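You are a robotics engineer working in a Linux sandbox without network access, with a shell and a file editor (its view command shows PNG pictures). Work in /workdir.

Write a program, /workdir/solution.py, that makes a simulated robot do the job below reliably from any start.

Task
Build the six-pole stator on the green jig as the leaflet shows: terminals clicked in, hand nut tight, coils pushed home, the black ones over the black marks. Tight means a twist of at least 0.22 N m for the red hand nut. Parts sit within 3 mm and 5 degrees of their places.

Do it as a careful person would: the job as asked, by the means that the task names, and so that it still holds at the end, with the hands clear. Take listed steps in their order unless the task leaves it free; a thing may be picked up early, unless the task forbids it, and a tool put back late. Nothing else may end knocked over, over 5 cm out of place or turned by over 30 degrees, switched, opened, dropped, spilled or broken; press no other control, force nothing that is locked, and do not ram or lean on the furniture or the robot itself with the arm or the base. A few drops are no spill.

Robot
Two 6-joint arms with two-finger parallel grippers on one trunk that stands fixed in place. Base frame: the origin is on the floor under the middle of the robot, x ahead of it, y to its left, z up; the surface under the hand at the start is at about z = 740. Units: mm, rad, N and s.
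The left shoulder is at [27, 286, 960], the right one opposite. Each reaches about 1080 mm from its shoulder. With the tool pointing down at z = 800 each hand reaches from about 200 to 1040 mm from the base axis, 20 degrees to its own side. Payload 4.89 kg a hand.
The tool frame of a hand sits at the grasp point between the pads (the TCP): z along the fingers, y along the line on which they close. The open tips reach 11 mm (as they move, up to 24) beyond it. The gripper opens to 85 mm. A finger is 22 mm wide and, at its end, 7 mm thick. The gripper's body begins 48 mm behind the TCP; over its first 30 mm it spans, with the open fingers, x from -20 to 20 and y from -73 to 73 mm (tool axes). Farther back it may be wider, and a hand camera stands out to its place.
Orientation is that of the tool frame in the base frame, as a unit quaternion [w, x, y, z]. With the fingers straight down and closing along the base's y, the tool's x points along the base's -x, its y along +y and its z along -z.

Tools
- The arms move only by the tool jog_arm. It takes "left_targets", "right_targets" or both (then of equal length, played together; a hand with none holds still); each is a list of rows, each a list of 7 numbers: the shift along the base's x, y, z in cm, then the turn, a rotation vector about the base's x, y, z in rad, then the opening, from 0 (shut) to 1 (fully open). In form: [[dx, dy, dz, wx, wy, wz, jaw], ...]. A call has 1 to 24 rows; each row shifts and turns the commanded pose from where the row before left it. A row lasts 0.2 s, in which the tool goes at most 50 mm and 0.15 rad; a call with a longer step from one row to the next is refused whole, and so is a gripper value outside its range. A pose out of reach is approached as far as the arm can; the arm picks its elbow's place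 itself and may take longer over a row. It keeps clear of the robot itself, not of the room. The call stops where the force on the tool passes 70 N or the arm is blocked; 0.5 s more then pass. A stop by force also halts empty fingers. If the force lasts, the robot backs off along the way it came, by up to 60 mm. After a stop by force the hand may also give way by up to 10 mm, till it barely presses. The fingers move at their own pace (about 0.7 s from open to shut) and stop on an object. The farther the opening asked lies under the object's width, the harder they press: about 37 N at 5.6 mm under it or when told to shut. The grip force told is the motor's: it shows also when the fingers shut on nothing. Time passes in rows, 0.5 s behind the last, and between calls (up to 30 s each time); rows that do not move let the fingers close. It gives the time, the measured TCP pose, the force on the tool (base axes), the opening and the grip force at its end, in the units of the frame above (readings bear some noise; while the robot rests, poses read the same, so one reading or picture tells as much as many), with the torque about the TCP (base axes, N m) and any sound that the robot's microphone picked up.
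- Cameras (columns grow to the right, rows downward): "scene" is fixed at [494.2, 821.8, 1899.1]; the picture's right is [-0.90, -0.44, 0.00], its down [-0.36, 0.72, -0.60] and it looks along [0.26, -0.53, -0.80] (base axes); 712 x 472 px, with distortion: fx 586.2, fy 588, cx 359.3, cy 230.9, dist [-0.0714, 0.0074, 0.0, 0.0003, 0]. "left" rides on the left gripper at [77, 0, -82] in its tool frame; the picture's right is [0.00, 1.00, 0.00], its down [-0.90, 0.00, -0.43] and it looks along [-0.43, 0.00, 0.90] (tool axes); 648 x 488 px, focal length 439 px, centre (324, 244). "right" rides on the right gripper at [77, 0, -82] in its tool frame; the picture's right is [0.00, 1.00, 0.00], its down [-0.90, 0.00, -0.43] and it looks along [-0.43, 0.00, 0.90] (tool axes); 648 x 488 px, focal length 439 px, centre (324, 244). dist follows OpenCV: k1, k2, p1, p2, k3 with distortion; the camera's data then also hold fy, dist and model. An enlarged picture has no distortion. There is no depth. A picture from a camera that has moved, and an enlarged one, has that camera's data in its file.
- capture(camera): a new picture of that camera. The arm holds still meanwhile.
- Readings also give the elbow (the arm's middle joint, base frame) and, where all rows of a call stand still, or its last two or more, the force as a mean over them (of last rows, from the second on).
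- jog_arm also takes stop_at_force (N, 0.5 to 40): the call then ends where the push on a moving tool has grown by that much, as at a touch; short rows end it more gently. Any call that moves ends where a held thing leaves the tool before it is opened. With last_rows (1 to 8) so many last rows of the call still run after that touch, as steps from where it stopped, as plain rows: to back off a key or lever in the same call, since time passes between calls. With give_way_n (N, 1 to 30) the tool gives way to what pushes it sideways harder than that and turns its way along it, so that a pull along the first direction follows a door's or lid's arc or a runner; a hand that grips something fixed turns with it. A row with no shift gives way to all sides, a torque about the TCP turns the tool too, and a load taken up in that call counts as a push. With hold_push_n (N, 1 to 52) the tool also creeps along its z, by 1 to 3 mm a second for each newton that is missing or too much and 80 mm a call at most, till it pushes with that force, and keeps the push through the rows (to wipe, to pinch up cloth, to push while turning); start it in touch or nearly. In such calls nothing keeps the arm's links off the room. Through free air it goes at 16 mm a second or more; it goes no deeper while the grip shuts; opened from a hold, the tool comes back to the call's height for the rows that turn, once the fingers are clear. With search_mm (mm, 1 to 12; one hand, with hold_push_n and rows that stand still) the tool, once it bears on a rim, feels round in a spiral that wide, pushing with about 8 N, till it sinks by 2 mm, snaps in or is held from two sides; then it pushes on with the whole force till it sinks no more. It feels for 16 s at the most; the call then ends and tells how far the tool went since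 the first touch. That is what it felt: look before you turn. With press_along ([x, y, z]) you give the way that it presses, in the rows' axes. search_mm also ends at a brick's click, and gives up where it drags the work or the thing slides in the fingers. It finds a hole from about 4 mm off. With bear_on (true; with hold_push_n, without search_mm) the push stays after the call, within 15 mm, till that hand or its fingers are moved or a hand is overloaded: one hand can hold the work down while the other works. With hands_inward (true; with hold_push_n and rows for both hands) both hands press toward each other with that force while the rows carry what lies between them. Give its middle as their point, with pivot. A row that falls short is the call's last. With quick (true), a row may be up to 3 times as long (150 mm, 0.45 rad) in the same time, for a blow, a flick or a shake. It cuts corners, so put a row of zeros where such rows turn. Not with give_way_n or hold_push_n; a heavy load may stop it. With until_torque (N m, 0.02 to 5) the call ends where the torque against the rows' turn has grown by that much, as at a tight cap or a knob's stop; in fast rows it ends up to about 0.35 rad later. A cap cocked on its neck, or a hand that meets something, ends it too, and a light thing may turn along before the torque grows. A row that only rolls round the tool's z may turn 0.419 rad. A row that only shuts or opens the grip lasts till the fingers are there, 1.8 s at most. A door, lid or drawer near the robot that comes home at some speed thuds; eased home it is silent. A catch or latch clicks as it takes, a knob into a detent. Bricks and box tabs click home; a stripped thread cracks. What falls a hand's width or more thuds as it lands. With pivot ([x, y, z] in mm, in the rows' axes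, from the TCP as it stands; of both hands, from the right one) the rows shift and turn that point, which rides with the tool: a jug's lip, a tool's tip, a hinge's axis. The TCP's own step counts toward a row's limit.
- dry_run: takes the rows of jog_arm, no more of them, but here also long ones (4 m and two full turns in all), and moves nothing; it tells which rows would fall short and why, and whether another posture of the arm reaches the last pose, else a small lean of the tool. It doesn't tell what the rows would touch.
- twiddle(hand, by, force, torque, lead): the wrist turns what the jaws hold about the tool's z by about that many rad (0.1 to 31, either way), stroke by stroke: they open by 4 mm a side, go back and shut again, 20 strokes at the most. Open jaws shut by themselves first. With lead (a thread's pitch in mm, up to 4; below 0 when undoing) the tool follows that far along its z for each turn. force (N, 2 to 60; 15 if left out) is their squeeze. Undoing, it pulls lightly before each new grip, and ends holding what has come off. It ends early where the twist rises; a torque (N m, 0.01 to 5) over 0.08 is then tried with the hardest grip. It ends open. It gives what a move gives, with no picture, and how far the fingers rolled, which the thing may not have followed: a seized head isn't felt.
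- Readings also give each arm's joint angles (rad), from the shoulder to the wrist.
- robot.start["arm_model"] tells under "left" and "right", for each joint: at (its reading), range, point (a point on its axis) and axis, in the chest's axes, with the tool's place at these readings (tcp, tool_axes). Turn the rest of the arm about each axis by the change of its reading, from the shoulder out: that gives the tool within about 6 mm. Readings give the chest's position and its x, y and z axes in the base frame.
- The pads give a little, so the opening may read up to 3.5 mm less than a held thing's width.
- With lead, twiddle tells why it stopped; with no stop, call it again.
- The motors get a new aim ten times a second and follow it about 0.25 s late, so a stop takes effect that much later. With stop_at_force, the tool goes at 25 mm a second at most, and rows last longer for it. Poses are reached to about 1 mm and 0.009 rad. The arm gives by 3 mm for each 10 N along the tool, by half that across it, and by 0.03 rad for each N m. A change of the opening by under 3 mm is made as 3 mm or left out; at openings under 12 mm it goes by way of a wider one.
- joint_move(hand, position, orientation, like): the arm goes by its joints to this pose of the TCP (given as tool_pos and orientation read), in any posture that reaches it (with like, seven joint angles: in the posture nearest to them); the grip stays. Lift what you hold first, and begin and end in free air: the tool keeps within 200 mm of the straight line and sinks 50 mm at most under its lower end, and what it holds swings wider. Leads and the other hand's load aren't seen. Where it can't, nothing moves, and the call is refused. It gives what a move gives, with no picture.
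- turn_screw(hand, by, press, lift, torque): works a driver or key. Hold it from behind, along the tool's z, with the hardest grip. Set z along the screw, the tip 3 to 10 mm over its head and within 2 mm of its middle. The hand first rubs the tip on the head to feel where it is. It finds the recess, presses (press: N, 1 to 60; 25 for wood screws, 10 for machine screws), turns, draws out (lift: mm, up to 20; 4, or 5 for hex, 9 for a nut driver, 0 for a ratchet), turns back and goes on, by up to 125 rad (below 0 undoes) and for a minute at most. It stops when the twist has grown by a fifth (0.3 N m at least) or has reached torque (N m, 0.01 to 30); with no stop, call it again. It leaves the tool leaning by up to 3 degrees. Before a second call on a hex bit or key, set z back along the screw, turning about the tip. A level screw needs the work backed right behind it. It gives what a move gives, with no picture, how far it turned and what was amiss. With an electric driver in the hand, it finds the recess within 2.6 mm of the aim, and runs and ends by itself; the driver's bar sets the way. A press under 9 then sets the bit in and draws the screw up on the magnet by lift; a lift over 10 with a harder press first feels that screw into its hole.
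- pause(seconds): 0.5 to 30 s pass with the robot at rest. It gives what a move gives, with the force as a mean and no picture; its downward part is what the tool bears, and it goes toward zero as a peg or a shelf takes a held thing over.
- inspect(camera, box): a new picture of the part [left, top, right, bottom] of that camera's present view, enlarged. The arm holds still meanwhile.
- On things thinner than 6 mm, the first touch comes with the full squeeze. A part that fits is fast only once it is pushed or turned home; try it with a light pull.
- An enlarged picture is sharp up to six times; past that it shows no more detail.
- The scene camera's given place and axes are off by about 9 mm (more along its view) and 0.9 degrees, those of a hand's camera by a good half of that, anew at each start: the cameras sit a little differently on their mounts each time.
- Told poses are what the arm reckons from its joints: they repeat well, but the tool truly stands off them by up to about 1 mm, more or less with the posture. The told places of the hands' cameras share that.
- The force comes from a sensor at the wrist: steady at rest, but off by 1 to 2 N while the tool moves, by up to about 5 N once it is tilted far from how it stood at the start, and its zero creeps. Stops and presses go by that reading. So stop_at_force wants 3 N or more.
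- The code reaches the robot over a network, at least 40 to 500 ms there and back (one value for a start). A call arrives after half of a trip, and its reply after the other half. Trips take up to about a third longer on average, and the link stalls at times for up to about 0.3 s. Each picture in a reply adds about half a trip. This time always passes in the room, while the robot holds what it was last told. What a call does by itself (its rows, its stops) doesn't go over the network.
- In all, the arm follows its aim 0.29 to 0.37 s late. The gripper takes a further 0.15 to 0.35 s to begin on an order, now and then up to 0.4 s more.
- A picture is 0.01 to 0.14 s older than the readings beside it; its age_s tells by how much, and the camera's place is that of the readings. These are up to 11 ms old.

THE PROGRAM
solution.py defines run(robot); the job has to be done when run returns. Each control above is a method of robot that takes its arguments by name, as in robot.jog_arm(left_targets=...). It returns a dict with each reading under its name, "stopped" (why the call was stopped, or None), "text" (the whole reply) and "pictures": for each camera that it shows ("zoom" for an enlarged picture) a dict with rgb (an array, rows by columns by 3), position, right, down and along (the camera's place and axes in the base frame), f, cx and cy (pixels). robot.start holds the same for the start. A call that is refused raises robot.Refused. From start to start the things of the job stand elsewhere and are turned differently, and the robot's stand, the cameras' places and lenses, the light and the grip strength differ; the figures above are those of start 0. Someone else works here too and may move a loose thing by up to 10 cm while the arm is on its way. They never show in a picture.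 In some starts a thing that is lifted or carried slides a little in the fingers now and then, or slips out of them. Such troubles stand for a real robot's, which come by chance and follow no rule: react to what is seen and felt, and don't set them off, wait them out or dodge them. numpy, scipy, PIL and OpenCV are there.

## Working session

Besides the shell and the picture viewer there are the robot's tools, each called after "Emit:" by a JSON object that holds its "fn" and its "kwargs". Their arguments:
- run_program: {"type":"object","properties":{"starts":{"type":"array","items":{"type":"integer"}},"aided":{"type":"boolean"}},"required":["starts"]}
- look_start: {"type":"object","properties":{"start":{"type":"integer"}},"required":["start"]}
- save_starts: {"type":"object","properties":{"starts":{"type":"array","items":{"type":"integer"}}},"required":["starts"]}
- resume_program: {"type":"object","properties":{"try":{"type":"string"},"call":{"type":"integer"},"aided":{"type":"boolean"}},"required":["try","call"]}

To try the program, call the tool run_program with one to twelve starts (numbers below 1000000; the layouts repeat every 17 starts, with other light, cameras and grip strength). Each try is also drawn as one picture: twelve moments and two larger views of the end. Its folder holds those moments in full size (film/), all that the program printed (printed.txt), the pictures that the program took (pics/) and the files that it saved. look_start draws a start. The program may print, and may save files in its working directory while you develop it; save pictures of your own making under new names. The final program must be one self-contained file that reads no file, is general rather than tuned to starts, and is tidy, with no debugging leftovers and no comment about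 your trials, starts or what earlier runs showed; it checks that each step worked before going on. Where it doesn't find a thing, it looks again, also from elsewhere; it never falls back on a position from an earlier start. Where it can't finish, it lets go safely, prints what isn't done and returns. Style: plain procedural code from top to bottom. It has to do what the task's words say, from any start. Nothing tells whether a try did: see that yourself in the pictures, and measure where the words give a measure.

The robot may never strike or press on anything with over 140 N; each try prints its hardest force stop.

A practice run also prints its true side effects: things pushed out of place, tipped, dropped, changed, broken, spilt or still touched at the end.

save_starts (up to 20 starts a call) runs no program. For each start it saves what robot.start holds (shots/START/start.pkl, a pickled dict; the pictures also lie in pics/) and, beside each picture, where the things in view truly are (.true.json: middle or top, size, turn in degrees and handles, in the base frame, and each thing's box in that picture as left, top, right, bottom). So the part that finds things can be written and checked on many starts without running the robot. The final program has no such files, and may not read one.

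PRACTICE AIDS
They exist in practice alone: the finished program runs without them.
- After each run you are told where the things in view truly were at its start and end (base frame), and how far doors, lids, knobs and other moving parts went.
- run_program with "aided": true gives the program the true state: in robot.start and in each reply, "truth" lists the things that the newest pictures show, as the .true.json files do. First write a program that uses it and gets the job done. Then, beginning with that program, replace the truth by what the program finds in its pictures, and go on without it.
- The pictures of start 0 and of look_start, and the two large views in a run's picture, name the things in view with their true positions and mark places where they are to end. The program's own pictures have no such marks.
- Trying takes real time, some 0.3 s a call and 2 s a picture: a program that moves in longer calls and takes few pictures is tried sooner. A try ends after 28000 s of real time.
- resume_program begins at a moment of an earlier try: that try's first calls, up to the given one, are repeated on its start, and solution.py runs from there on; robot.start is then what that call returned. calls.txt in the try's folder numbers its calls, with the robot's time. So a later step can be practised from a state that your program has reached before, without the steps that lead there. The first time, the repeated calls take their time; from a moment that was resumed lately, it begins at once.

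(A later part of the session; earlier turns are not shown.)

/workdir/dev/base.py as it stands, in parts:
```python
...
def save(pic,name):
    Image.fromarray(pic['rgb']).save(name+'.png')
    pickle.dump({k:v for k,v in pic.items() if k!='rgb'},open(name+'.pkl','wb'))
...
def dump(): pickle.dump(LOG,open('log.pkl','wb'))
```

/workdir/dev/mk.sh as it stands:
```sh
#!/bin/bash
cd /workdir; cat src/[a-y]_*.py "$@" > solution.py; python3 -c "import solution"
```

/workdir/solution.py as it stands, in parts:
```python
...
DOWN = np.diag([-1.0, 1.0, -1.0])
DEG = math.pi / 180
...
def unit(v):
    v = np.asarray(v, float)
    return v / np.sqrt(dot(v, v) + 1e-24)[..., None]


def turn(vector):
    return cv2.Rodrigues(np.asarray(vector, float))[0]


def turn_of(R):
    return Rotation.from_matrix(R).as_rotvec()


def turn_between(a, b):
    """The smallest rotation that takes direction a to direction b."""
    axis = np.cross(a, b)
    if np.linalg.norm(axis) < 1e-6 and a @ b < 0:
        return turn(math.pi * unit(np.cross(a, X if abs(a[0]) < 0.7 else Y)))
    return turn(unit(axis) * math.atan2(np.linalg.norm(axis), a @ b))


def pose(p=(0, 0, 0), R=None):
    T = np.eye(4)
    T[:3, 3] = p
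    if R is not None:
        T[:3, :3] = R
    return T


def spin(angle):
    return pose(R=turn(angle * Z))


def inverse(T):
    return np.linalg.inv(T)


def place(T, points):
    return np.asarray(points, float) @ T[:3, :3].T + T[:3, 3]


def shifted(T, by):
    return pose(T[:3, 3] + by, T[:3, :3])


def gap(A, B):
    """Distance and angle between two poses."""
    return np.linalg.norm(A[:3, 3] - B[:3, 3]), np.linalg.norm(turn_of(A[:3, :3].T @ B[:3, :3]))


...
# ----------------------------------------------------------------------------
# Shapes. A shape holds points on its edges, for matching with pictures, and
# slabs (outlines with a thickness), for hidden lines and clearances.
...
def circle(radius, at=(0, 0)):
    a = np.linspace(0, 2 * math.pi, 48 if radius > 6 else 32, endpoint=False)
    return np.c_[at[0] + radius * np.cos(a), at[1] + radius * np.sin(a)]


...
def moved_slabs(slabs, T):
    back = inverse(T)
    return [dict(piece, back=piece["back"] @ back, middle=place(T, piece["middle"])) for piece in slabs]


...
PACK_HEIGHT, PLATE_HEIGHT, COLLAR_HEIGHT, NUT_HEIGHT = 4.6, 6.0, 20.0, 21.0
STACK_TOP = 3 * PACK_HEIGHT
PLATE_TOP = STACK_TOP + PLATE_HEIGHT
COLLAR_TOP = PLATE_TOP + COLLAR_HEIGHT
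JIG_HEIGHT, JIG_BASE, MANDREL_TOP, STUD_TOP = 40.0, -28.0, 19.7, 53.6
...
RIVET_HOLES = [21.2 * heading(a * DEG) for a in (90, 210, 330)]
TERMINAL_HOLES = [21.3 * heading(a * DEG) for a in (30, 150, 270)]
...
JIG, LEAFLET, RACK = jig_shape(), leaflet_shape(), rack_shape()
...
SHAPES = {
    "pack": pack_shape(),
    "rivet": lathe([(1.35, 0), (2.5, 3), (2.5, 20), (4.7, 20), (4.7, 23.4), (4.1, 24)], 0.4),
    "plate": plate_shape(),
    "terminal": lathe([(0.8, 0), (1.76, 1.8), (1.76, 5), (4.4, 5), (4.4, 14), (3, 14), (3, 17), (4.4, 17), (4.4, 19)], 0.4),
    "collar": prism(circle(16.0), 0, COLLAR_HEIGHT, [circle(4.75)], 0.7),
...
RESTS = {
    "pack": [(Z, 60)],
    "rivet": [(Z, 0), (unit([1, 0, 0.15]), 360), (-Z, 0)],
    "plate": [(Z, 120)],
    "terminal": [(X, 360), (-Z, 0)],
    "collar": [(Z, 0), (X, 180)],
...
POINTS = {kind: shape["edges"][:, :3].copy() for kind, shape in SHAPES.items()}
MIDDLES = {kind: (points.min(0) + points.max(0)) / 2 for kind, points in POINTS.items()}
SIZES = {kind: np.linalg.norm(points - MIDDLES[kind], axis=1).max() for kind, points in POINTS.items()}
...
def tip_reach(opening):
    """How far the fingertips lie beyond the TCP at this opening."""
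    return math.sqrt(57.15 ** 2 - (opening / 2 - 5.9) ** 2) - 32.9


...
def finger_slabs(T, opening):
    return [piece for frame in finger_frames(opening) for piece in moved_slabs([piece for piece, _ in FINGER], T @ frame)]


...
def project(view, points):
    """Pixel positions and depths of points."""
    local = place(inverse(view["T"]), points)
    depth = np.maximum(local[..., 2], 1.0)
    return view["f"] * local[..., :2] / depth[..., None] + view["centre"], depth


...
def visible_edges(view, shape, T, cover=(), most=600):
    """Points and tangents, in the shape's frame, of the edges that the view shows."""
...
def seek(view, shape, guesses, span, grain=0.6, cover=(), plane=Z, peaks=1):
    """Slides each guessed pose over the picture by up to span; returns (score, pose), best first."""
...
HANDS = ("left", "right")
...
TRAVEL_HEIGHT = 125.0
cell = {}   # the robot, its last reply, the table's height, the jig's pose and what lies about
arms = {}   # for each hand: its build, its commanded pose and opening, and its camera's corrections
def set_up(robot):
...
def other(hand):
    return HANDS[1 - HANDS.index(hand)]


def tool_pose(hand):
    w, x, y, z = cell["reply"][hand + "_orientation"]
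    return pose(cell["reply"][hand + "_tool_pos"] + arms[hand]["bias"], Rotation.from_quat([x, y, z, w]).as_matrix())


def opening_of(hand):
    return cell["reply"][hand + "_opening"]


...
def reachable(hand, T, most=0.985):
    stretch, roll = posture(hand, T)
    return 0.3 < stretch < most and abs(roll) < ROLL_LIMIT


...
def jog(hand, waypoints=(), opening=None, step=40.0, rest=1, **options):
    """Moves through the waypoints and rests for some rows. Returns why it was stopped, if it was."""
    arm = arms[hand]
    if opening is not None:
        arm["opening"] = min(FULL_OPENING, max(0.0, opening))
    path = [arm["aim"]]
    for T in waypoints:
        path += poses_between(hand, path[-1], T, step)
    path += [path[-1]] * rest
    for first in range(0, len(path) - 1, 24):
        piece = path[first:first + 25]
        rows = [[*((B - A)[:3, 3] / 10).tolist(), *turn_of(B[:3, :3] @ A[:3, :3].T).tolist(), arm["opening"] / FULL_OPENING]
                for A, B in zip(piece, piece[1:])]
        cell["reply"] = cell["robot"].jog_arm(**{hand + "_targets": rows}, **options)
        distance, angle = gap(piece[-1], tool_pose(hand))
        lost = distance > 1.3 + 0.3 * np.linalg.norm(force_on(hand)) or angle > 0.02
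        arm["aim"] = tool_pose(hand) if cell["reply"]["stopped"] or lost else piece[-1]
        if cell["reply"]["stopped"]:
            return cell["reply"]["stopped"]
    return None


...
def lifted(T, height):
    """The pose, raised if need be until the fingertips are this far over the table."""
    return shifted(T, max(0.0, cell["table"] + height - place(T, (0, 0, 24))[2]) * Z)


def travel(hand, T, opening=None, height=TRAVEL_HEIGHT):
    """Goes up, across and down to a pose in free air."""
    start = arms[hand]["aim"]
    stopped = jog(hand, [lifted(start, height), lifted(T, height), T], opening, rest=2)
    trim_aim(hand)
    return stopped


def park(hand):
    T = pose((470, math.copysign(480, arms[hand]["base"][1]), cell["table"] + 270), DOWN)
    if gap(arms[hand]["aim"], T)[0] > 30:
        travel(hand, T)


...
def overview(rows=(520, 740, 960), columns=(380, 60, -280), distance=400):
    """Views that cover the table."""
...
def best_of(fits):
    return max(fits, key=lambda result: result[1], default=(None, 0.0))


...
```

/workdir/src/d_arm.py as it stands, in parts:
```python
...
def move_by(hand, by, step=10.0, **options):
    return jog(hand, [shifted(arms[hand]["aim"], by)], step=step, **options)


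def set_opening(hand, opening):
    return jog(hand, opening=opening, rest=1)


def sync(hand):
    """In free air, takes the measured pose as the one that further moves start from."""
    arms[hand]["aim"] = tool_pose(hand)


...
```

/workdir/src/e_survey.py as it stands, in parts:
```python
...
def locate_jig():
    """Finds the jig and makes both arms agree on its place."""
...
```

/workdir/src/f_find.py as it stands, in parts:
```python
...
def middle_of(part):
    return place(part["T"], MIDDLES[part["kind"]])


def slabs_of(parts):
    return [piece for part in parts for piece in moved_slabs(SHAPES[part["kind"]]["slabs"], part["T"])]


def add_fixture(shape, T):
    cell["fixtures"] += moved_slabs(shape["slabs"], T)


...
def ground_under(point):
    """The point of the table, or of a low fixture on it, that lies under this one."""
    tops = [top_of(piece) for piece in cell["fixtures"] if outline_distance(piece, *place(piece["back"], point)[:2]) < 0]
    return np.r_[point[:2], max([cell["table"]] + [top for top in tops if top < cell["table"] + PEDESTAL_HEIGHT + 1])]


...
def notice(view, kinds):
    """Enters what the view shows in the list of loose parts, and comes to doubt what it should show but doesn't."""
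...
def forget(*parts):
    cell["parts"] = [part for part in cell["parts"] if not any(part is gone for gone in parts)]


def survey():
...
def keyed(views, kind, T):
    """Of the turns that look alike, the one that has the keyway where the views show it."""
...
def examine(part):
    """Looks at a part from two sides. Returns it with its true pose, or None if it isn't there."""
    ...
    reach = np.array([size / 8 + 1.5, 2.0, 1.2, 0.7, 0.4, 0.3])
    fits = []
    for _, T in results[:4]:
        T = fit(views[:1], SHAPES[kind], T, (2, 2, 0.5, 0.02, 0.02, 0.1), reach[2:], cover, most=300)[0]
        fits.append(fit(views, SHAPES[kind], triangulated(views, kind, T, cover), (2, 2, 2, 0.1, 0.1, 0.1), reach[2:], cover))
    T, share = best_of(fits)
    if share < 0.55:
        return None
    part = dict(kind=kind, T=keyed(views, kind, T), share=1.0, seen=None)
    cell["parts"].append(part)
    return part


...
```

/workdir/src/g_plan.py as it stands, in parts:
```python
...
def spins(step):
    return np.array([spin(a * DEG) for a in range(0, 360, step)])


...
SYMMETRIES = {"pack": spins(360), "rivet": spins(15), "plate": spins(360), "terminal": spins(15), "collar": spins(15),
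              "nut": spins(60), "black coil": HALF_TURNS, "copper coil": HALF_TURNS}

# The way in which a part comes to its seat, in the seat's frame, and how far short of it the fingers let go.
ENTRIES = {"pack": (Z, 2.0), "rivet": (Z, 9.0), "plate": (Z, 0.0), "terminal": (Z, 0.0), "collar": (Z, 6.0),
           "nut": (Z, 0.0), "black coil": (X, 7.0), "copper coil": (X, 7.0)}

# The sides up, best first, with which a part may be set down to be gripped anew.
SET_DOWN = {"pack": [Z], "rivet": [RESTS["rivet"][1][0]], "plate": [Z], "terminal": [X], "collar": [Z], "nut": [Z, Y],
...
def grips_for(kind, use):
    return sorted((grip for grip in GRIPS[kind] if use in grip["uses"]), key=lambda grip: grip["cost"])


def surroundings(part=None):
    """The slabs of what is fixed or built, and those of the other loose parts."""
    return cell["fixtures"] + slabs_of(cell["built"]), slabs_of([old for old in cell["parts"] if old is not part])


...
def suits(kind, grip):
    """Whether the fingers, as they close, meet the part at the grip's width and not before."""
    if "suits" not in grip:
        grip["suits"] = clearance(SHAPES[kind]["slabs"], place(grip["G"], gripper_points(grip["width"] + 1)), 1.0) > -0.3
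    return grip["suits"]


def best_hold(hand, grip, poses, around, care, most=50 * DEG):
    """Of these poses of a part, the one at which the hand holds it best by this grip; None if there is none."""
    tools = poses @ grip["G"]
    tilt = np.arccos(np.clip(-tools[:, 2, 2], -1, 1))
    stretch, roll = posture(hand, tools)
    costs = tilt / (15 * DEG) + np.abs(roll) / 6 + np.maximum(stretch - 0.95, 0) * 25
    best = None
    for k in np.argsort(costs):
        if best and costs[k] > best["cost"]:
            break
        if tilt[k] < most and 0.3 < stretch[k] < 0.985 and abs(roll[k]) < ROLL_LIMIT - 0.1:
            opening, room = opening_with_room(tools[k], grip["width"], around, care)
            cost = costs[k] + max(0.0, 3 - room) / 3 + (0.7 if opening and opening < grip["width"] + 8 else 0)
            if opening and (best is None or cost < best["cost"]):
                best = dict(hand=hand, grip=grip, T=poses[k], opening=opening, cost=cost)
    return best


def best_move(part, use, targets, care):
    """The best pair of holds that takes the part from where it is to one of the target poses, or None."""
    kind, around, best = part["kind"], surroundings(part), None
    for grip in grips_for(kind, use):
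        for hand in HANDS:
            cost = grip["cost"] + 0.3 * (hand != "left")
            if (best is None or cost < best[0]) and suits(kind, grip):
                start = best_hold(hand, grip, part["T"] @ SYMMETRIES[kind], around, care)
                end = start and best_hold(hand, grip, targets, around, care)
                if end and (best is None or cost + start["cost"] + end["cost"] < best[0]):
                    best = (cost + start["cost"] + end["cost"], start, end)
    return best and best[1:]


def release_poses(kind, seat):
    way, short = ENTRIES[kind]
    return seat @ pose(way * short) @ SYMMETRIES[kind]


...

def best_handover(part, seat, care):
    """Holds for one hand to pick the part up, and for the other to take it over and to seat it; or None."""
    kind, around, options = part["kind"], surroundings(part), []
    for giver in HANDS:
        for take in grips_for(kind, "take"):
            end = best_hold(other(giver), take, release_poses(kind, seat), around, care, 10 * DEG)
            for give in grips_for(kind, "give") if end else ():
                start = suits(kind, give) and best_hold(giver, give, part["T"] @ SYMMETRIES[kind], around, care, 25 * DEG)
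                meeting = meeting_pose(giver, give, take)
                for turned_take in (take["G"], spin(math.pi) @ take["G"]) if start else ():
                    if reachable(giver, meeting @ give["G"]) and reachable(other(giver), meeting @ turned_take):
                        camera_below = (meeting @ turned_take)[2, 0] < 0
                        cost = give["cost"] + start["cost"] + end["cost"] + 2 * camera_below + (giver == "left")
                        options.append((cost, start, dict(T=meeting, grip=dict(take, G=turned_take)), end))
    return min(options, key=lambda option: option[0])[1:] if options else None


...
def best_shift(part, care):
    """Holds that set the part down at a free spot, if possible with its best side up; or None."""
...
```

```bash
cd /workdir && python3 - <<'E'
p='src/g_plan.py'; s=open(p).read()
s=s.replace("def best_hold(hand, grip, poses, around, care, most=50 * DEG):","def best_hold(hand, grip, poses, around, care, most=50 * DEG, bound=99.0):")
s=s.replace('''        if best and costs[k] > best["cost"]:
            break
''','''        if costs[k] > (best["cost"] if best else bound) - 0.2:
            break
''')
s=s.replace('''    kind, around, best = part["kind"], surroundings(part), None
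    for grip in grips_for(kind, use):
        for hand in HANDS:
            cost = grip["cost"] + 0.3 * (hand != "left")
            if (best is None or cost < best[0]) and suits(kind, grip):
                start = best_hold(hand, grip, part["T"] @ SYMMETRIES[kind], around, care)
                end = start and best_hold(hand, grip, targets, around, care)
                if end and (best is None or cost + start["cost"] + end["cost"] < best[0]):
                    best = (cost + start["cost"] + end["cost"], start, end)
    return best and best[1:]
''','''    kind, around, best, least = part["kind"], surroundings(part), None, 99.0
    for grip in grips_for(kind, use):
        for hand in HANDS:
            cost = grip["cost"] + 0.4 * (hand != "left")
            if cost < least and suits(kind, grip):
                start = best_hold(hand, grip, part["T"] @ SYMMETRIES[kind], around, care, bound=least - cost)
                end = start and best_hold(hand, grip, targets, around, care, bound=least - cost - start["cost"])
                if end and cost + start["cost"] + end["cost"] < least:
                    best, least = (start, end), cost + start["cost"] + end["cost"]
    return best
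''')
s=s.replace('''# The way in which a part comes to its seat, in the seat's frame, and how far short of it the fingers let go.
ENTRIES = {"pack": (Z, 2.0), "rivet": (Z, 9.0), "plate": (Z, 0.0), "terminal": (Z, 0.0), "collar": (Z, 6.0),
           "nut": (Z, 0.0), "black coil": (X, 7.0), "copper coil": (X, 7.0)}

''','')
s=s.replace('''def release_poses(kind, seat):
    way, short = ENTRIES[kind]
    return seat @ pose(way * short) @ SYMMETRIES[kind]
''','''def release_poses(step):
    return cell["jig"] @ step["seat"] @ pose(step["way"] * step["release"]) @ SYMMETRIES[step["kind"]]
''')
s=s.replace("def best_handover(part, seat, care):","def best_handover(part, targets, care):").replace("release_poses(kind, seat), around","targets, around")
open(p,'w').write(s)

p='src/f_find.py'; s=open(p).read()
s=s.replace('''    part = dict(kind=kind, T=keyed(views, kind, T), share=1.0, seen=None)
    cell["parts"].append(part)
    return part
''','''    T, rise = settled(kind, keyed(views, kind, T))
    part = dict(kind=kind, T=T, rise=rise, share=1.0, seen=None)
    cell["parts"].append(part)
    return part


def settled(kind, T):
    """The pose made to rest on the ground if it nearly does, and how much higher the part was seen."""
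    middle = place(T, MIDDLES[kind])
    for up, _ in RESTS[kind]:
        if abs(up[2]) < 0.9 and kind in ("rivet", "terminal", "collar"):
            up = unit(T[2, :3] * [1, 1, 0]) * up[0] + up[2] * Z
        if T[2, :3] @ up > math.cos(4 * DEG):
            R = turn_between(T[:3, :3] @ up, Z) @ T[:3, :3]
            T = pose(middle - R @ MIDDLES[kind], R)
    rise = place(T, POINTS[kind])[:, 2].min() - ground_under(middle + (9 * X if kind == "pack" else 0))[2]
    return (shifted(T, -rise * Z), rise) if abs(rise) < 2.0 else (T, 0.0)
''').replace('''ground_under(middle + (9 * X if kind == "pack" else 0))[2]''','''ground_under(middle)[2]''')
open(p,'w').write(s)
E
cat > src/h_handle.py <<'E'


# ----------------------------------------------------------------------------
# Picking up, handing over and setting down. A hold names a hand, its grip,
# the opening that it needs and the pose T of the part.
# ----------------------------------------------------------------------------

HOVER = 30.0


def holding(hold):
    width = hold["grip"]["width"]
    return max(0.8, width - 5.5) < opening_of(hold["hand"]) < width + 3


def feel_to(hand, waypoints, force=5.0, step=1.5):
    """Moves slowly until it feels this force. Returns how far it stays short of the last waypoint."""
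    way = unit((waypoints[-1] - (waypoints[-2] if len(waypoints) > 1 else arms[hand]["aim"]))[:3, 3])
    jog(hand, waypoints, step=step, stop_at_force=force)
    return (waypoints[-1] - tool_pose(hand))[:3, 3] @ way


def pick_up(part, hold):
    """Takes a last look, comes down on the part, grips and lifts it. Returns whether the hand holds it."""
    hand, kind, G = hold["hand"], part["kind"], hold["grip"]["G"]
    T = shifted(hold["T"], part["rise"] * Z)
    travel(hand, shifted(T @ G, HOVER * Z), hold["opening"])
    view = look(hand, place(T, MIDDLES[kind]), SIZES[kind] + 6)
    T, share = fit([view], SHAPES[kind], T, (2, 2, 0.3, 0.003, 0.003, 0.05), cover=surroundings(part)[1])
    if share < 0.55:
        return False
    sync(hand)
    short = feel_to(hand, [shifted(T @ G, (HOVER - 8) * Z), T @ G], step=2.0)
    if short > 2.5:
        move_by(hand, HOVER * Z)
        return False
    if cell["reply"]["stopped"]:
        move_by(hand, 0.8 * Z)
    set_opening(hand, 0)
    forget(part)
    if holding(hold):
        move_by(hand, HOVER * Z, step=6.0)
    return holding(hold)


def held_pose(view, kind, G):
    """Where the view shows the part in the fingers, and how well; it may have slid or swung between the pads."""
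    axes, T = view["tool"][:3, :3], view["tool"] @ inverse(G)
    spread = (2.0, 0.4, 1.0, 0.02, 0.08, 0.03)
    best = fit([view], SHAPES[kind], T, spread, axes=axes)
    if best[1] < 0.7:
        pads = view["tool"] @ pose((0, 0, tip_reach(opening_of(view["hand"])) - 3))
        guesses = [pads @ pose((0, 0, z), turn(a * DEG * Y)) @ inverse(pads) @ T for a in range(-48, 49, 6) for z in (0, 4)]
        results = seek(view, SHAPES[kind], guesses, 8, SIZES[kind] / 25, plane=axes[:, 2])
        best = best_of([best] + [fit([view], SHAPES[kind], T, (3, 0.4, 3, 0.02, 0.08, 0.03), axes=axes) for _, T in results[:4]])
    return best


def true_grip(hold, kind):
    """Looks at the part in the fingers. Returns the grip as it is, or None if the part doesn't show there."""
    hand, G = hold["hand"], hold["grip"]["G"]
    view = look(hand, place(tool_pose(hand) @ inverse(G), MIDDLES[kind]), SIZES[kind] + 8)
    T, share = held_pose(view, kind, G)
    return inverse(T) @ view["tool"] if share > 0.5 else None


def let_go(hold):
    set_opening(hold["hand"], hold["opening"])
    move_by(hold["hand"], HOVER * Z)
    sync(hold["hand"])


def set_down(kind, hold):
    """Carries the part to the hold's pose on the table and lets it go. Returns whether it got there."""
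    hand = hold["hand"]
    travel(hand, shifted(hold["T"] @ hold["grip"]["G"], HOVER * Z))
    if not holding(hold):
        return False
    G = true_grip(hold, kind)
    G = hold["grip"]["G"] if G is None else G
    sync(hand)
    feel_to(hand, [shifted(hold["T"] @ G, (HOVER - 8) * Z), shifted(hold["T"] @ G, -1.0 * Z)], 4.0, 2.0)
    arrived = holding(hold)
    let_go(hold)
    if arrived:
        cell["parts"].append(dict(kind=kind, T=hold["T"], share=1.0, seen=None))
    return arrived


def hand_over(kind, give, meeting, take):
    """Passes the part from one hand to the other. Returns whether the other has it."""
    giver, taker = give["hand"], take["hand"]
    T, G = meeting["T"], meeting["grip"]["G"]
    travel(giver, T @ give["grip"]["G"], height=90.0)
    held = true_grip(give, kind) if holding(give) else None
    if held is None:
        return False
    T = tool_pose(giver) @ inverse(held)
    arms[giver]["busy"] = True
    travel(taker, T @ G @ pose((0, 0, -60)), take["grip"]["width"] + 12)
    arms[giver]["busy"] = False
    fingers = finger_slabs(tool_pose(giver), opening_of(giver))
    for distance in (24, 10):
        jog(taker, [T @ G @ pose((0, 0, -distance))], step=10.0, rest=2)
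        view = look(taker, place(T, MIDDLES[kind]), 18)
        guesses = [P for _, P in seek(view, SHAPES[kind], [T], 4, 0.3, fingers, T[:3, 2])]
        T, share = best_of(fit([view], SHAPES[kind], P, (1.5, 1.5, 1.5, 0.02, 0.02, 0.02), cover=fingers) for P in guesses + [T])
        sync(taker)
    taken = share > 0.5 and holding(give) and feel_to(taker, [T @ G @ pose((0, 0, -6)), T @ G]) < 2.0
    if taken:
        set_opening(taker, 0)
        taken = holding(take)
    if taken:
        set_opening(giver, give["grip"]["width"] + 10)
        move_by(giver, -50 * tool_pose(giver)[:3, 2])
    else:
        set_opening(taker, take["grip"]["width"] + 12)
        move_by(taker, -60 * tool_pose(taker)[:3, 2])
    return taken
E
cat > src/i_build.py <<'E'


# ----------------------------------------------------------------------------
# Building. A step gives a part's seat in the jig's frame, the way in the seat's
# frame from which it comes, and at what distances it is let go and first meets
# the work.
# ----------------------------------------------------------------------------

def steps():
    def step(kind, seat, release, entry, way=Z):
        return dict(kind=kind, seat=seat, release=release, entry=entry, way=way)

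    return ([step("pack", pose(k * PACK_HEIGHT * Z), 2.0, MANDREL_TOP - k * PACK_HEIGHT) for k in range(3)]
            + [step("rivet", pose(hole + (STACK_TOP - 20) * Z), 9.0, 20.0) for hole in RIVET_HOLES]
            + [step("plate", pose(STACK_TOP * Z), 0.0, MANDREL_TOP - STACK_TOP)]
            + [step("terminal", pose(hole + (PLATE_TOP - 5) * Z), 0.0, 5.0) for hole in TERMINAL_HOLES]
            + [step("collar", pose(PLATE_TOP * Z), 6.0, STUD_TOP - PLATE_TOP),
               step("nut", pose(COLLAR_TOP * Z), STUD_TOP - COLLAR_TOP - 2, STUD_TOP - COLLAR_TOP)]
            + [step("copper coil" if angle % 180 else "black coil", spin(angle * DEG) @ pose((38, 0, STACK_TOP / 2)), 7.0, 25.0, X)
               for angle in (0, 180, 60, 120, 240, 300)])


def seat_in(view, step, cover):
    """The step's seat as this view shows the work that is to take the part."""
    taker = {"rivet": "pack", "terminal": "plate", "black coil": "pack", "copper coil": "pack"}.get(step["kind"])
    base = [part for part in cell["built"] if part["kind"] == taker][-1:]
    shape, T = (SHAPES[taker], base[0]["T"]) if base else (JIG, cell["jig"])
    cover = cover + slabs_of([part for part in cell["built"] if not base or part is not base[0]])
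    cover += moved_slabs(JIG["slabs"], cell["jig"]) if base else []
    found, share = fit([view], shape, T, (1.0, 1.0, 0.5, 0.002, 0.002, 0.02 if base else 0.005), (1.6, 1.0, 0.6, 0.4, 0.3), cover)
    return (found @ inverse(T) if share > 0.4 else np.eye(4)) @ cell["jig"] @ step["seat"]


def line_up(step, hold):
    """Brings the part just before its seat, by looking at both. Returns the tool's pose for the seated part."""
    hand, kind = hold["hand"], step["kind"]
    variant = pose(-step["way"] * step["release"]) @ inverse(cell["jig"] @ step["seat"]) @ hold["T"]
    before = pose(step["way"] * (step["entry"] + 4.0))
    seat, G = cell["jig"] @ step["seat"], hold["grip"]["G"]
    travel(hand, lifted(seat @ before @ variant @ G, TRAVEL_HEIGHT))
    G = true_grip(hold, kind) if holding(hold) else None
    if G is None:
        return None
    sync(hand)
    for attempt in range(4):
        target = seat @ before @ variant @ G
        if not reachable(hand, target, 0.995):
            return None
        rise = max(0.0, arms[hand]["aim"][2, 3] - target[2, 3]) if attempt == 0 else 0.0
        if feel_to(hand, [shifted(target, rise * Z), target], 6.0, 5.0) > 3.0 or not holding(hold):
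            return None
        view = look(hand, place(seat, MIDDLES[kind] + step["way"] * step["entry"] * 0.7), max(SIZES[kind] + 12, 34))
        T, share = held_pose(view, kind, G)
        if share < 0.45:
            return None
        G = inverse(T) @ view["tool"]
        seat = seat_in(view, step, slabs_of([dict(kind=kind, T=T)]))
        sync(hand)
        miss = inverse(seat @ before @ variant) @ T
        if np.linalg.norm(np.cross(miss[:3, 3], variant[:3, :3].T @ step["way"])) < 1.2 and gap(miss, np.eye(4))[1] < 2.5 * DEG:
            break
    return seat @ variant @ G


def way_of(step):
    return (cell["jig"] @ step["seat"])[:3, :3] @ step["way"]


def slide_in(step, hold):
    """Slides the held part on to where it can be let go. Returns whether it got there."""
    hand, way = hold["hand"], way_of(step)
    for attempt in range(3):
        seated = line_up(step, hold)
        if seated is None:
            return False
        beyond, force = {"terminal": (9.0, 26.0), "plate": (2.0, 6.0), "nut": (4.0, 4.0)}.get(step["kind"], (0.0, 8.0))
        short = feel_to(hand, [shifted(seated, way * (step["entry"] + 1.0)), shifted(seated, way * (step["release"] - beyond))],
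                        force, 1.2) - beyond
        if not holding(hold):
            return False
        if short < (2.5 if step["kind"] == "nut" else 1.5):
            return True
        jog(hand, [shifted(seated, way * (step["entry"] + 4.0))], step=4.0)
    return False


def seated_gap(hand, step):
    """How far the part is short of its seat, as the hand's camera sees it; None if it doesn't show there."""
    kind, nominal = step["kind"], cell["jig"] @ step["seat"]
    view = look(hand, place(nominal, MIDDLES[kind]), max(SIZES[kind] + 12, 34))
    seat = seat_in(view, step, slabs_of([dict(kind=kind, T=nominal)]))
    cover = slabs_of(cell["built"]) + moved_slabs(JIG["slabs"], cell["jig"])
    turns = spins(360) if kind != "nut" else [spin(a * DEG) for a in range(0, 60, 4)]
    guesses = [seat @ pose(step["way"] * d) @ S for d in np.arange(0, step["entry"], 1.5) for S in turns]
    spread = (*(0.3 + 1.2 * step["way"]), 0.02, 0.02, 0.03)
    results = seek(view, SHAPES[kind], guesses, 0.3, 0.4, cover)[:3]
    T, share = best_of(fit([view], SHAPES[kind], T, spread, (1.0, 0.6, 0.4, 0.3), cover, seat[:3, :3])
                       for T in guesses[:1] + [T for _, T in results])
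    return (T - seat)[:3, 3] @ way_of(step) if share > 0.5 else None


def tighten(hold):
    """Runs the nut down the stud and makes it tight. Returns whether the twist was reached."""
    hand = hold["hand"]
    for _ in range(6):
        cell["reply"] = cell["robot"].twiddle(hand=hand, by=31, force=15, torque=0.3, lead=1.25)
        sync(hand)
        arms[hand]["opening"] = opening_of(hand)
        if cell["reply"]["stopped"]:
            return True
    return False


def press_home(step, short):
    """Pushes a coil along its pole with the fingers astride the pole."""
    seat, way = cell["jig"] @ step["seat"], way_of(step)
    push = dict(G=pose((21, 0, tip_reach(16) - 4), DOWN), width=16.0)
    for hand in HANDS:
        for G in (push["G"], push["G"] @ spin(math.pi)):
            T = seat @ G
            if reachable(hand, shifted(T, way * (short + 6)), 0.98) and reachable(hand, T, 0.98):
                travel(hand, shifted(T, way * (short + 6)), 16.0, height=JIG_HEIGHT + 70)
                feel_to(hand, [shifted(T, -way * 8)], 32.0, 1.2)
                move_by(hand, way * 10)
                move_by(hand, (HOVER + 10) * Z)
                sync(hand)
                return hand
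    return None


def finish(step, hold):
    """Lets go of the part, brings it home and looks whether it sits. Returns whether it does."""
    hand, kind = hold["hand"], step["kind"]
    if kind == "nut":
        tighten(hold)
    let_go(hold)
    if "coil" in kind:
        hand = press_home(step, step["release"])
    short = seated_gap(hand, step)
    print(f"{kind}: gap {short}")
    return short is not None and short < 1.5


def search(kind):
    for view in overview():
        notice(view, SHAPES)


def do_step(step):
    kind = step["kind"]
    for attempt in range(8):
        known = [part for part in cell["parts"] if part["kind"] == kind]
        if not known:
            search(kind)
            continue
        part = examine(max(known, key=lambda part: part["share"]))
        if part is None:
            continue
        targets = release_poses(step)
        holds = best_move(part, "build", targets, 2.0) or best_handover(part, targets, 2.0)
        if not holds:
            holds = best_shift(part, 2.0) or best_shift(part, -2.0)
            if holds and pick_up(part, holds[0]):
                set_down(kind, holds[1])
            continue
        if not pick_up(part, holds[0]) or (len(holds) == 3 and not hand_over(kind, *holds)):
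            return False
        if slide_in(step, holds[-1]) and finish(step, holds[-1]):
            cell["built"].append(dict(kind=kind, T=cell["jig"] @ step["seat"]))
            return True
        return False
    return False


def run(robot):
    set_up(robot)
    if not locate_jig():
        print("Not done: the jig wasn't found.")
        return
    survey()
    for step in steps():
        if not do_step(step):
            print("Not done:", step["kind"])
            break
    for hand in HANDS:
        park(hand)
E
cat > dev/dbg.py <<'E'


# ---- development logging (not part of the final program) ----
import pickle as _pk, time as _tm, sys as _sys, os as _os
from PIL import Image as _Im
np.set_printoptions(precision=2,suppress=True,linewidth=200)
_D=dict(depth=0,n=0,calls=0,log=None,last=None)
def _p(*a):
    if _D['log'] is None: _D['log']=open('trace.txt','w')
    print(' '*_D['depth']+' '.join(str(x) for x in a),file=_D['log'],flush=True)
def _ps(T):
    J=cell['jig'] if cell.get('jig') is not None else np.eye(4)
    return f"{T[:3,3].round(2)} r{(turn_of(T[:3,:3])/DEG).round(1)}"
def _s(x):
    if isinstance(x,np.ndarray) and x.shape==(4,4): return _ps(x)
    if isinstance(x,np.ndarray) and x.size>6: return 'arr'
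    if isinstance(x,dict) and 'grip' in x:
        T=x['T']@x['grip']['G']; G=x['grip']['G']
        return f"<{x.get('hand')} w{x['grip']['width']} o{x.get('opening')} c{x.get('cost',0):.1f} tilt{math.degrees(math.acos(min(1,-T[2,2]))):.0f} tool{T[:3,3].round()} G{G[:3,3].round(1)}>"
    if isinstance(x,dict) and 'seat' in x: return f"<step {x['kind']} {x['seat'][:3,3].round()}>"
    if isinstance(x,dict) and 'kind' in x: return f"<{x['kind']} {middle_of(x).round(1)} up{x['T'][2,:3].round(2)} s{x.get('share',0):.2f} rise{x.get('rise',0):.2f}>"
    if isinstance(x,dict) and 'rgb' in x: return f"view{x.get('id')}"
    if isinstance(x,(tuple,list)): return '('+', '.join(_s(y) for y in x[:4])+')'
    if isinstance(x,dict): return '{}'
    if isinstance(x,float): return f'{x:.2f}'
    return str(x)
def _trace(name,args=True):
    f=globals().get(name)
    if f is None: return
    def g(*a,**k):
        _p(f"> {name}",*([_s(x) for x in a] if args else []),f"t={cell['reply'].get('time_s')} call={_D['calls']}"); _D['depth']+=1; t=_tm.process_time()
        try: r=f(*a,**k)
        finally: _D['depth']-=1
        _p(f"< {name}",_s(r),f"cpu{_tm.process_time()-t:.0f}"); return r
    globals()[name]=g
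for _n in _os.environ.get('TR','locate_jig survey examine pick_up true_grip set_down hand_over line_up slide_in seated_gap tighten press_home finish search do_step recover salvage check_all').split(): _trace(_n)
for _n in 'best_move best_handover best_shift'.split(): _trace(_n,False)
_look=look
def look(*a,**k):
    v=_look(*a,**k); v['id']=_D['n']; _D['n']+=1; v['call']=_D['calls']; return v
_fit=fit
def fit(views,shape,start,spread,*a,**k):
    T,share=_fit(views,shape,start,spread,*a,**k)
    who=_sys._getframe(1).f_code.co_qualname.split('.')[0]
    if who in('examine','pick_up','held_pose','hand_over','seat_in','seated_gap','keyed') or who.startswith('see_'):
        name=[n for n,s in SHAPES.items() if s is shape]; name=name[0] if name else 'jig' if shape is JIG else 'shape'
        if who!='keyed' and not(who=='examine' and len(views)==1):
            _p(f"fit[{who}] {name} v{views[-1].get('id')} share {share:.2f} moved {(T-start)[:3,3].round(2)} {(turn_of(T[:3,:3]@start[:3,:3].T)/DEG).round(1)}")
        cover=k.get('cover',a[1] if len(a)>1 else ())
        for v in views:
            best=v.setdefault('marks',{})
            if share>best.get(name,(-1,))[0]:
                best[name]=(share,project(v,place(T,visible_edges(v,shape,T,cover)[0]))[0])
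                im=np.ascontiguousarray(v['rgb']).copy()
                for i,(sh,px) in enumerate(best.values()):
                    for u,w in px: cv2.circle(im,(int(u*16),int(w*16)),10,[(255,0,255),(0,255,255),(0,255,0)][i%3],-1,cv2.LINE_AA,4)
                cv2.putText(im,f"v{v.get('id')} {who} "+' '.join(f'{n} {b[0]:.2f}' for n,b in best.items()),(4,16),0,.55,(255,255,0),2)
                _os.makedirs('ov',exist_ok=True); _Im.fromarray(im).save(f"ov/{v.get('id'):03d}.jpg",quality=85)
    return T,share
_run=run
def run(robot):
    for name in('jog_arm','twiddle','capture','inspect','pause','joint_move'):
        def w(f=getattr(robot,name),name=name,**k):
            r=f(**k); _D['calls']+=1
            if name in('capture','inspect'): return r
            h='left' if 'left_targets' in k or k.get('hand')=='left' else 'right'
            extra=[l for l in r['text'].split('\n') if not l.startswith(('time_s','left_','right_','chest','left joints','right joints'))]
            opts={a:b for a,b in k.items() if 'targets' not in a}
            if opts or extra or r['stopped'] or (name=='jog_arm' and len(k[h+'_targets'])==1):
                _p(f"#{_D['calls']} {name} {h} {opts} pos{r[h+'_tool_pos']} F{r[h+'_contact_force']} M{r[h+'_wrist_torque']} open {r[h+'_opening']} g{r[h+'_gripper_force']} stop={r['stopped']}",' | '.join(extra))
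            return r
        setattr(robot,name,w)
    _do=globals()['do_step']
    def do_step(step):
        _os.makedirs('st',exist_ok=True)
        strip=lambda L:[{k:v for k,v in p.items() if k!='seen'} for p in L]
        _pk.dump(dict(arms=arms,table=cell['table'],jig=cell['jig'],parts=strip(cell['parts']),built=strip(cell['built']),fix=_D.get('fix'),calls=_D['calls']),open(f"st/{len(cell['built']):02d}.pkl",'wb'))
        if not cell['built']:
            for p in cell['parts']: _p('known',_s(p))
        return _do(step)
    globals()['do_step']=do_step
    _add=globals()['add_fixture']
    def add_fixture(shape,T):
        n=[k for k in('JIG','LEAFLET','RACK','PEDESTAL') if globals()[k] is shape][0]; _D.setdefault('fix',[]).append((n,T)); _p('fixture',n,_ps(T)); _add(shape,T)
    globals()['add_fixture']=add_fixture
    if 'RESUME' in globals():
        st=_pk.loads(RESUME)
        def _set_up(robot):
            cell.update(robot=robot,reply=robot.start,parts=[dict(p,seen=None) for p in st['parts']],fixtures=[],built=st['built'],table=st['table'],jig=st['jig'],heard=0)
            arms.update(st['arms']); _D['calls']=st['calls']
            for n,T in st['fix']: add_fixture(globals()[n],T)
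            if 'pictures' not in robot.start or 'left' not in robot.start['pictures']: robot.start['pictures']={h:robot.capture(camera=h)['pictures'][h] for h in HANDS}
            cell['reply']=robot.pause(seconds=0.5)
        _steps=steps
        globals().update(set_up=_set_up,locate_jig=lambda:True,survey=lambda:None,steps=lambda:_steps()[len(st['built']):globals().get('UNTIL',99)])
    _run(robot)
E
cat > dev/res.sh <<'E'
#!/bin/bash
# res.sh RUN STEP [UNTIL]: solution.py that resumes before that step; prints the call number
cd /workdir; python3 - "$@" <<'P'
import sys,pickle,base64
b=open(f'runs/{sys.argv[1]}/st/{int(sys.argv[2]):02d}.pkl','rb').read()
open('/tmp/res.py','w').write(f"\nimport base64\nRESUME=base64.b64decode('{base64.b64encode(b).decode()}')\nUNTIL={sys.argv[3] if len(sys.argv)>3 else 99}\n")
print('call',pickle.loads(b)['calls'])
P
dev/mk.sh dev/dbg.py /tmp/res.py
E
chmod +x dev/res.sh; dev/mk.sh dev/dbg.py
```

```text
(no output)
```

Emit:
{"fn": "run_program", "kwargs": {"starts": [0], "aided": true}}

```text
start 0: the program ran to its end; ended at 1445 s after 560 calls; force stops 0; side effects: none; picture: runs/010_start0/film.png
truly, at the start (base frame, mm): lamination pack middle [790.0, 285.0, 756.0], turned -78.0 degrees; lamination pack middle [820.0, 430.0, 756.0], turned -110.0 degrees; lamination pack middle [940.0, 345.0, 756.0], turned -82.0 degrees; copper rivet middle [923.0, 127.0, 752.0], turned 12.0 degrees; copper rivet middle [985.0, 36.0, 752.0], turned 134.0 degrees; copper rivet middle [732.0, 189.0, 752.0], turned 177.0 degrees; copper coil middle [795.0, -59.0, 754.0], turned -180.0 degrees; copper coil middle [715.0, 68.0, 754.0], turned 167.0 degrees; black coil middle [718.0, -260.0, 754.0], turned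 -88.0 degrees; copper coil middle [884.0, 235.0, 754.0], turned -149.0 degrees; copper coil middle [807.0, -168.0, 754.0], turned 84.0 degrees; black coil middle [1032.0, -149.0, 754.0], turned 109.0 degrees; terminal plate middle [855.0, -260.0, 757.0], turned -75.0 degrees; clamp collar middle [847.0, -7.0, 750.0], turned 55.0 degrees; brass terminal middle [705.0, -144.0, 744.0], turned -64.0 degrees; brass terminal middle [799.0, -121.0, 744.0], turned 44.0 degrees
truly, at the end (base frame, mm): lamination pack middle [820.0, 100.0, 787.0], turned -90.0 degrees; lamination pack middle [820.0, 100.0, 782.0], turned -90.0 degrees; lamination pack middle [820.0, 100.0, 791.0], turned -90.0 degrees; copper rivet middle [841.0, 100.0, 786.0], turned 46.0 degrees; copper rivet middle [809.0, 118.0, 786.0], turned 142.0 degrees; copper coil middle [787.0, 119.0, 786.0], turned 150.0 degrees; copper coil middle [853.0, 81.0, 786.0], turned 150.0 degrees; black coil middle [820.0, 62.0, 786.0], turned -90.0 degrees; copper coil middle [787.0, 81.0, 786.0], turned -150.0 degrees; copper coil middle [853.0, 119.0, 786.0], turned 30.0 degrees; black coil middle [820.0, 138.0, 786.0], turned 90.0 degrees; terminal plate middle [819.0, 100.0, 797.0], turned -89.0 degrees; clamp collar middle [821.0, 100.0, 810.0], turned 91.0 degrees; brass terminal middle [830.0, 81.0, 804.0], turned 151.0 degrees; brass terminal middle [830.0, 118.0, 804.0], turned -146.0 degrees; brass terminal middle [798.0, 99.0, 804.0], turned 148.0 degrees
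pack: gap 0.03559460506994583
pack: gap 0.03474367097282993
pack: gap 0.018821912748194336
rivet: gap -0.03899216973195507
rivet: gap 0.8228295098417675
rivet: gap 0.6547477612608645
plate: gap 0.46371867746495354
terminal: gap 0.05584245595491666
terminal: gap 0.20001085890226022
terminal: gap 0.80284279390537
collar: gap 0.15532690960242235
nut: gap -0.1872569971556004
black coil: gap 0.01503534170952302
black coil: gap -0.3851462377859828
copper coil: gap -0.2551888471805814
copper coil: gap -0.35751840457944467
copper coil: gap -0.3853545000936804
copper coil: gap 0.026803504800777152
```

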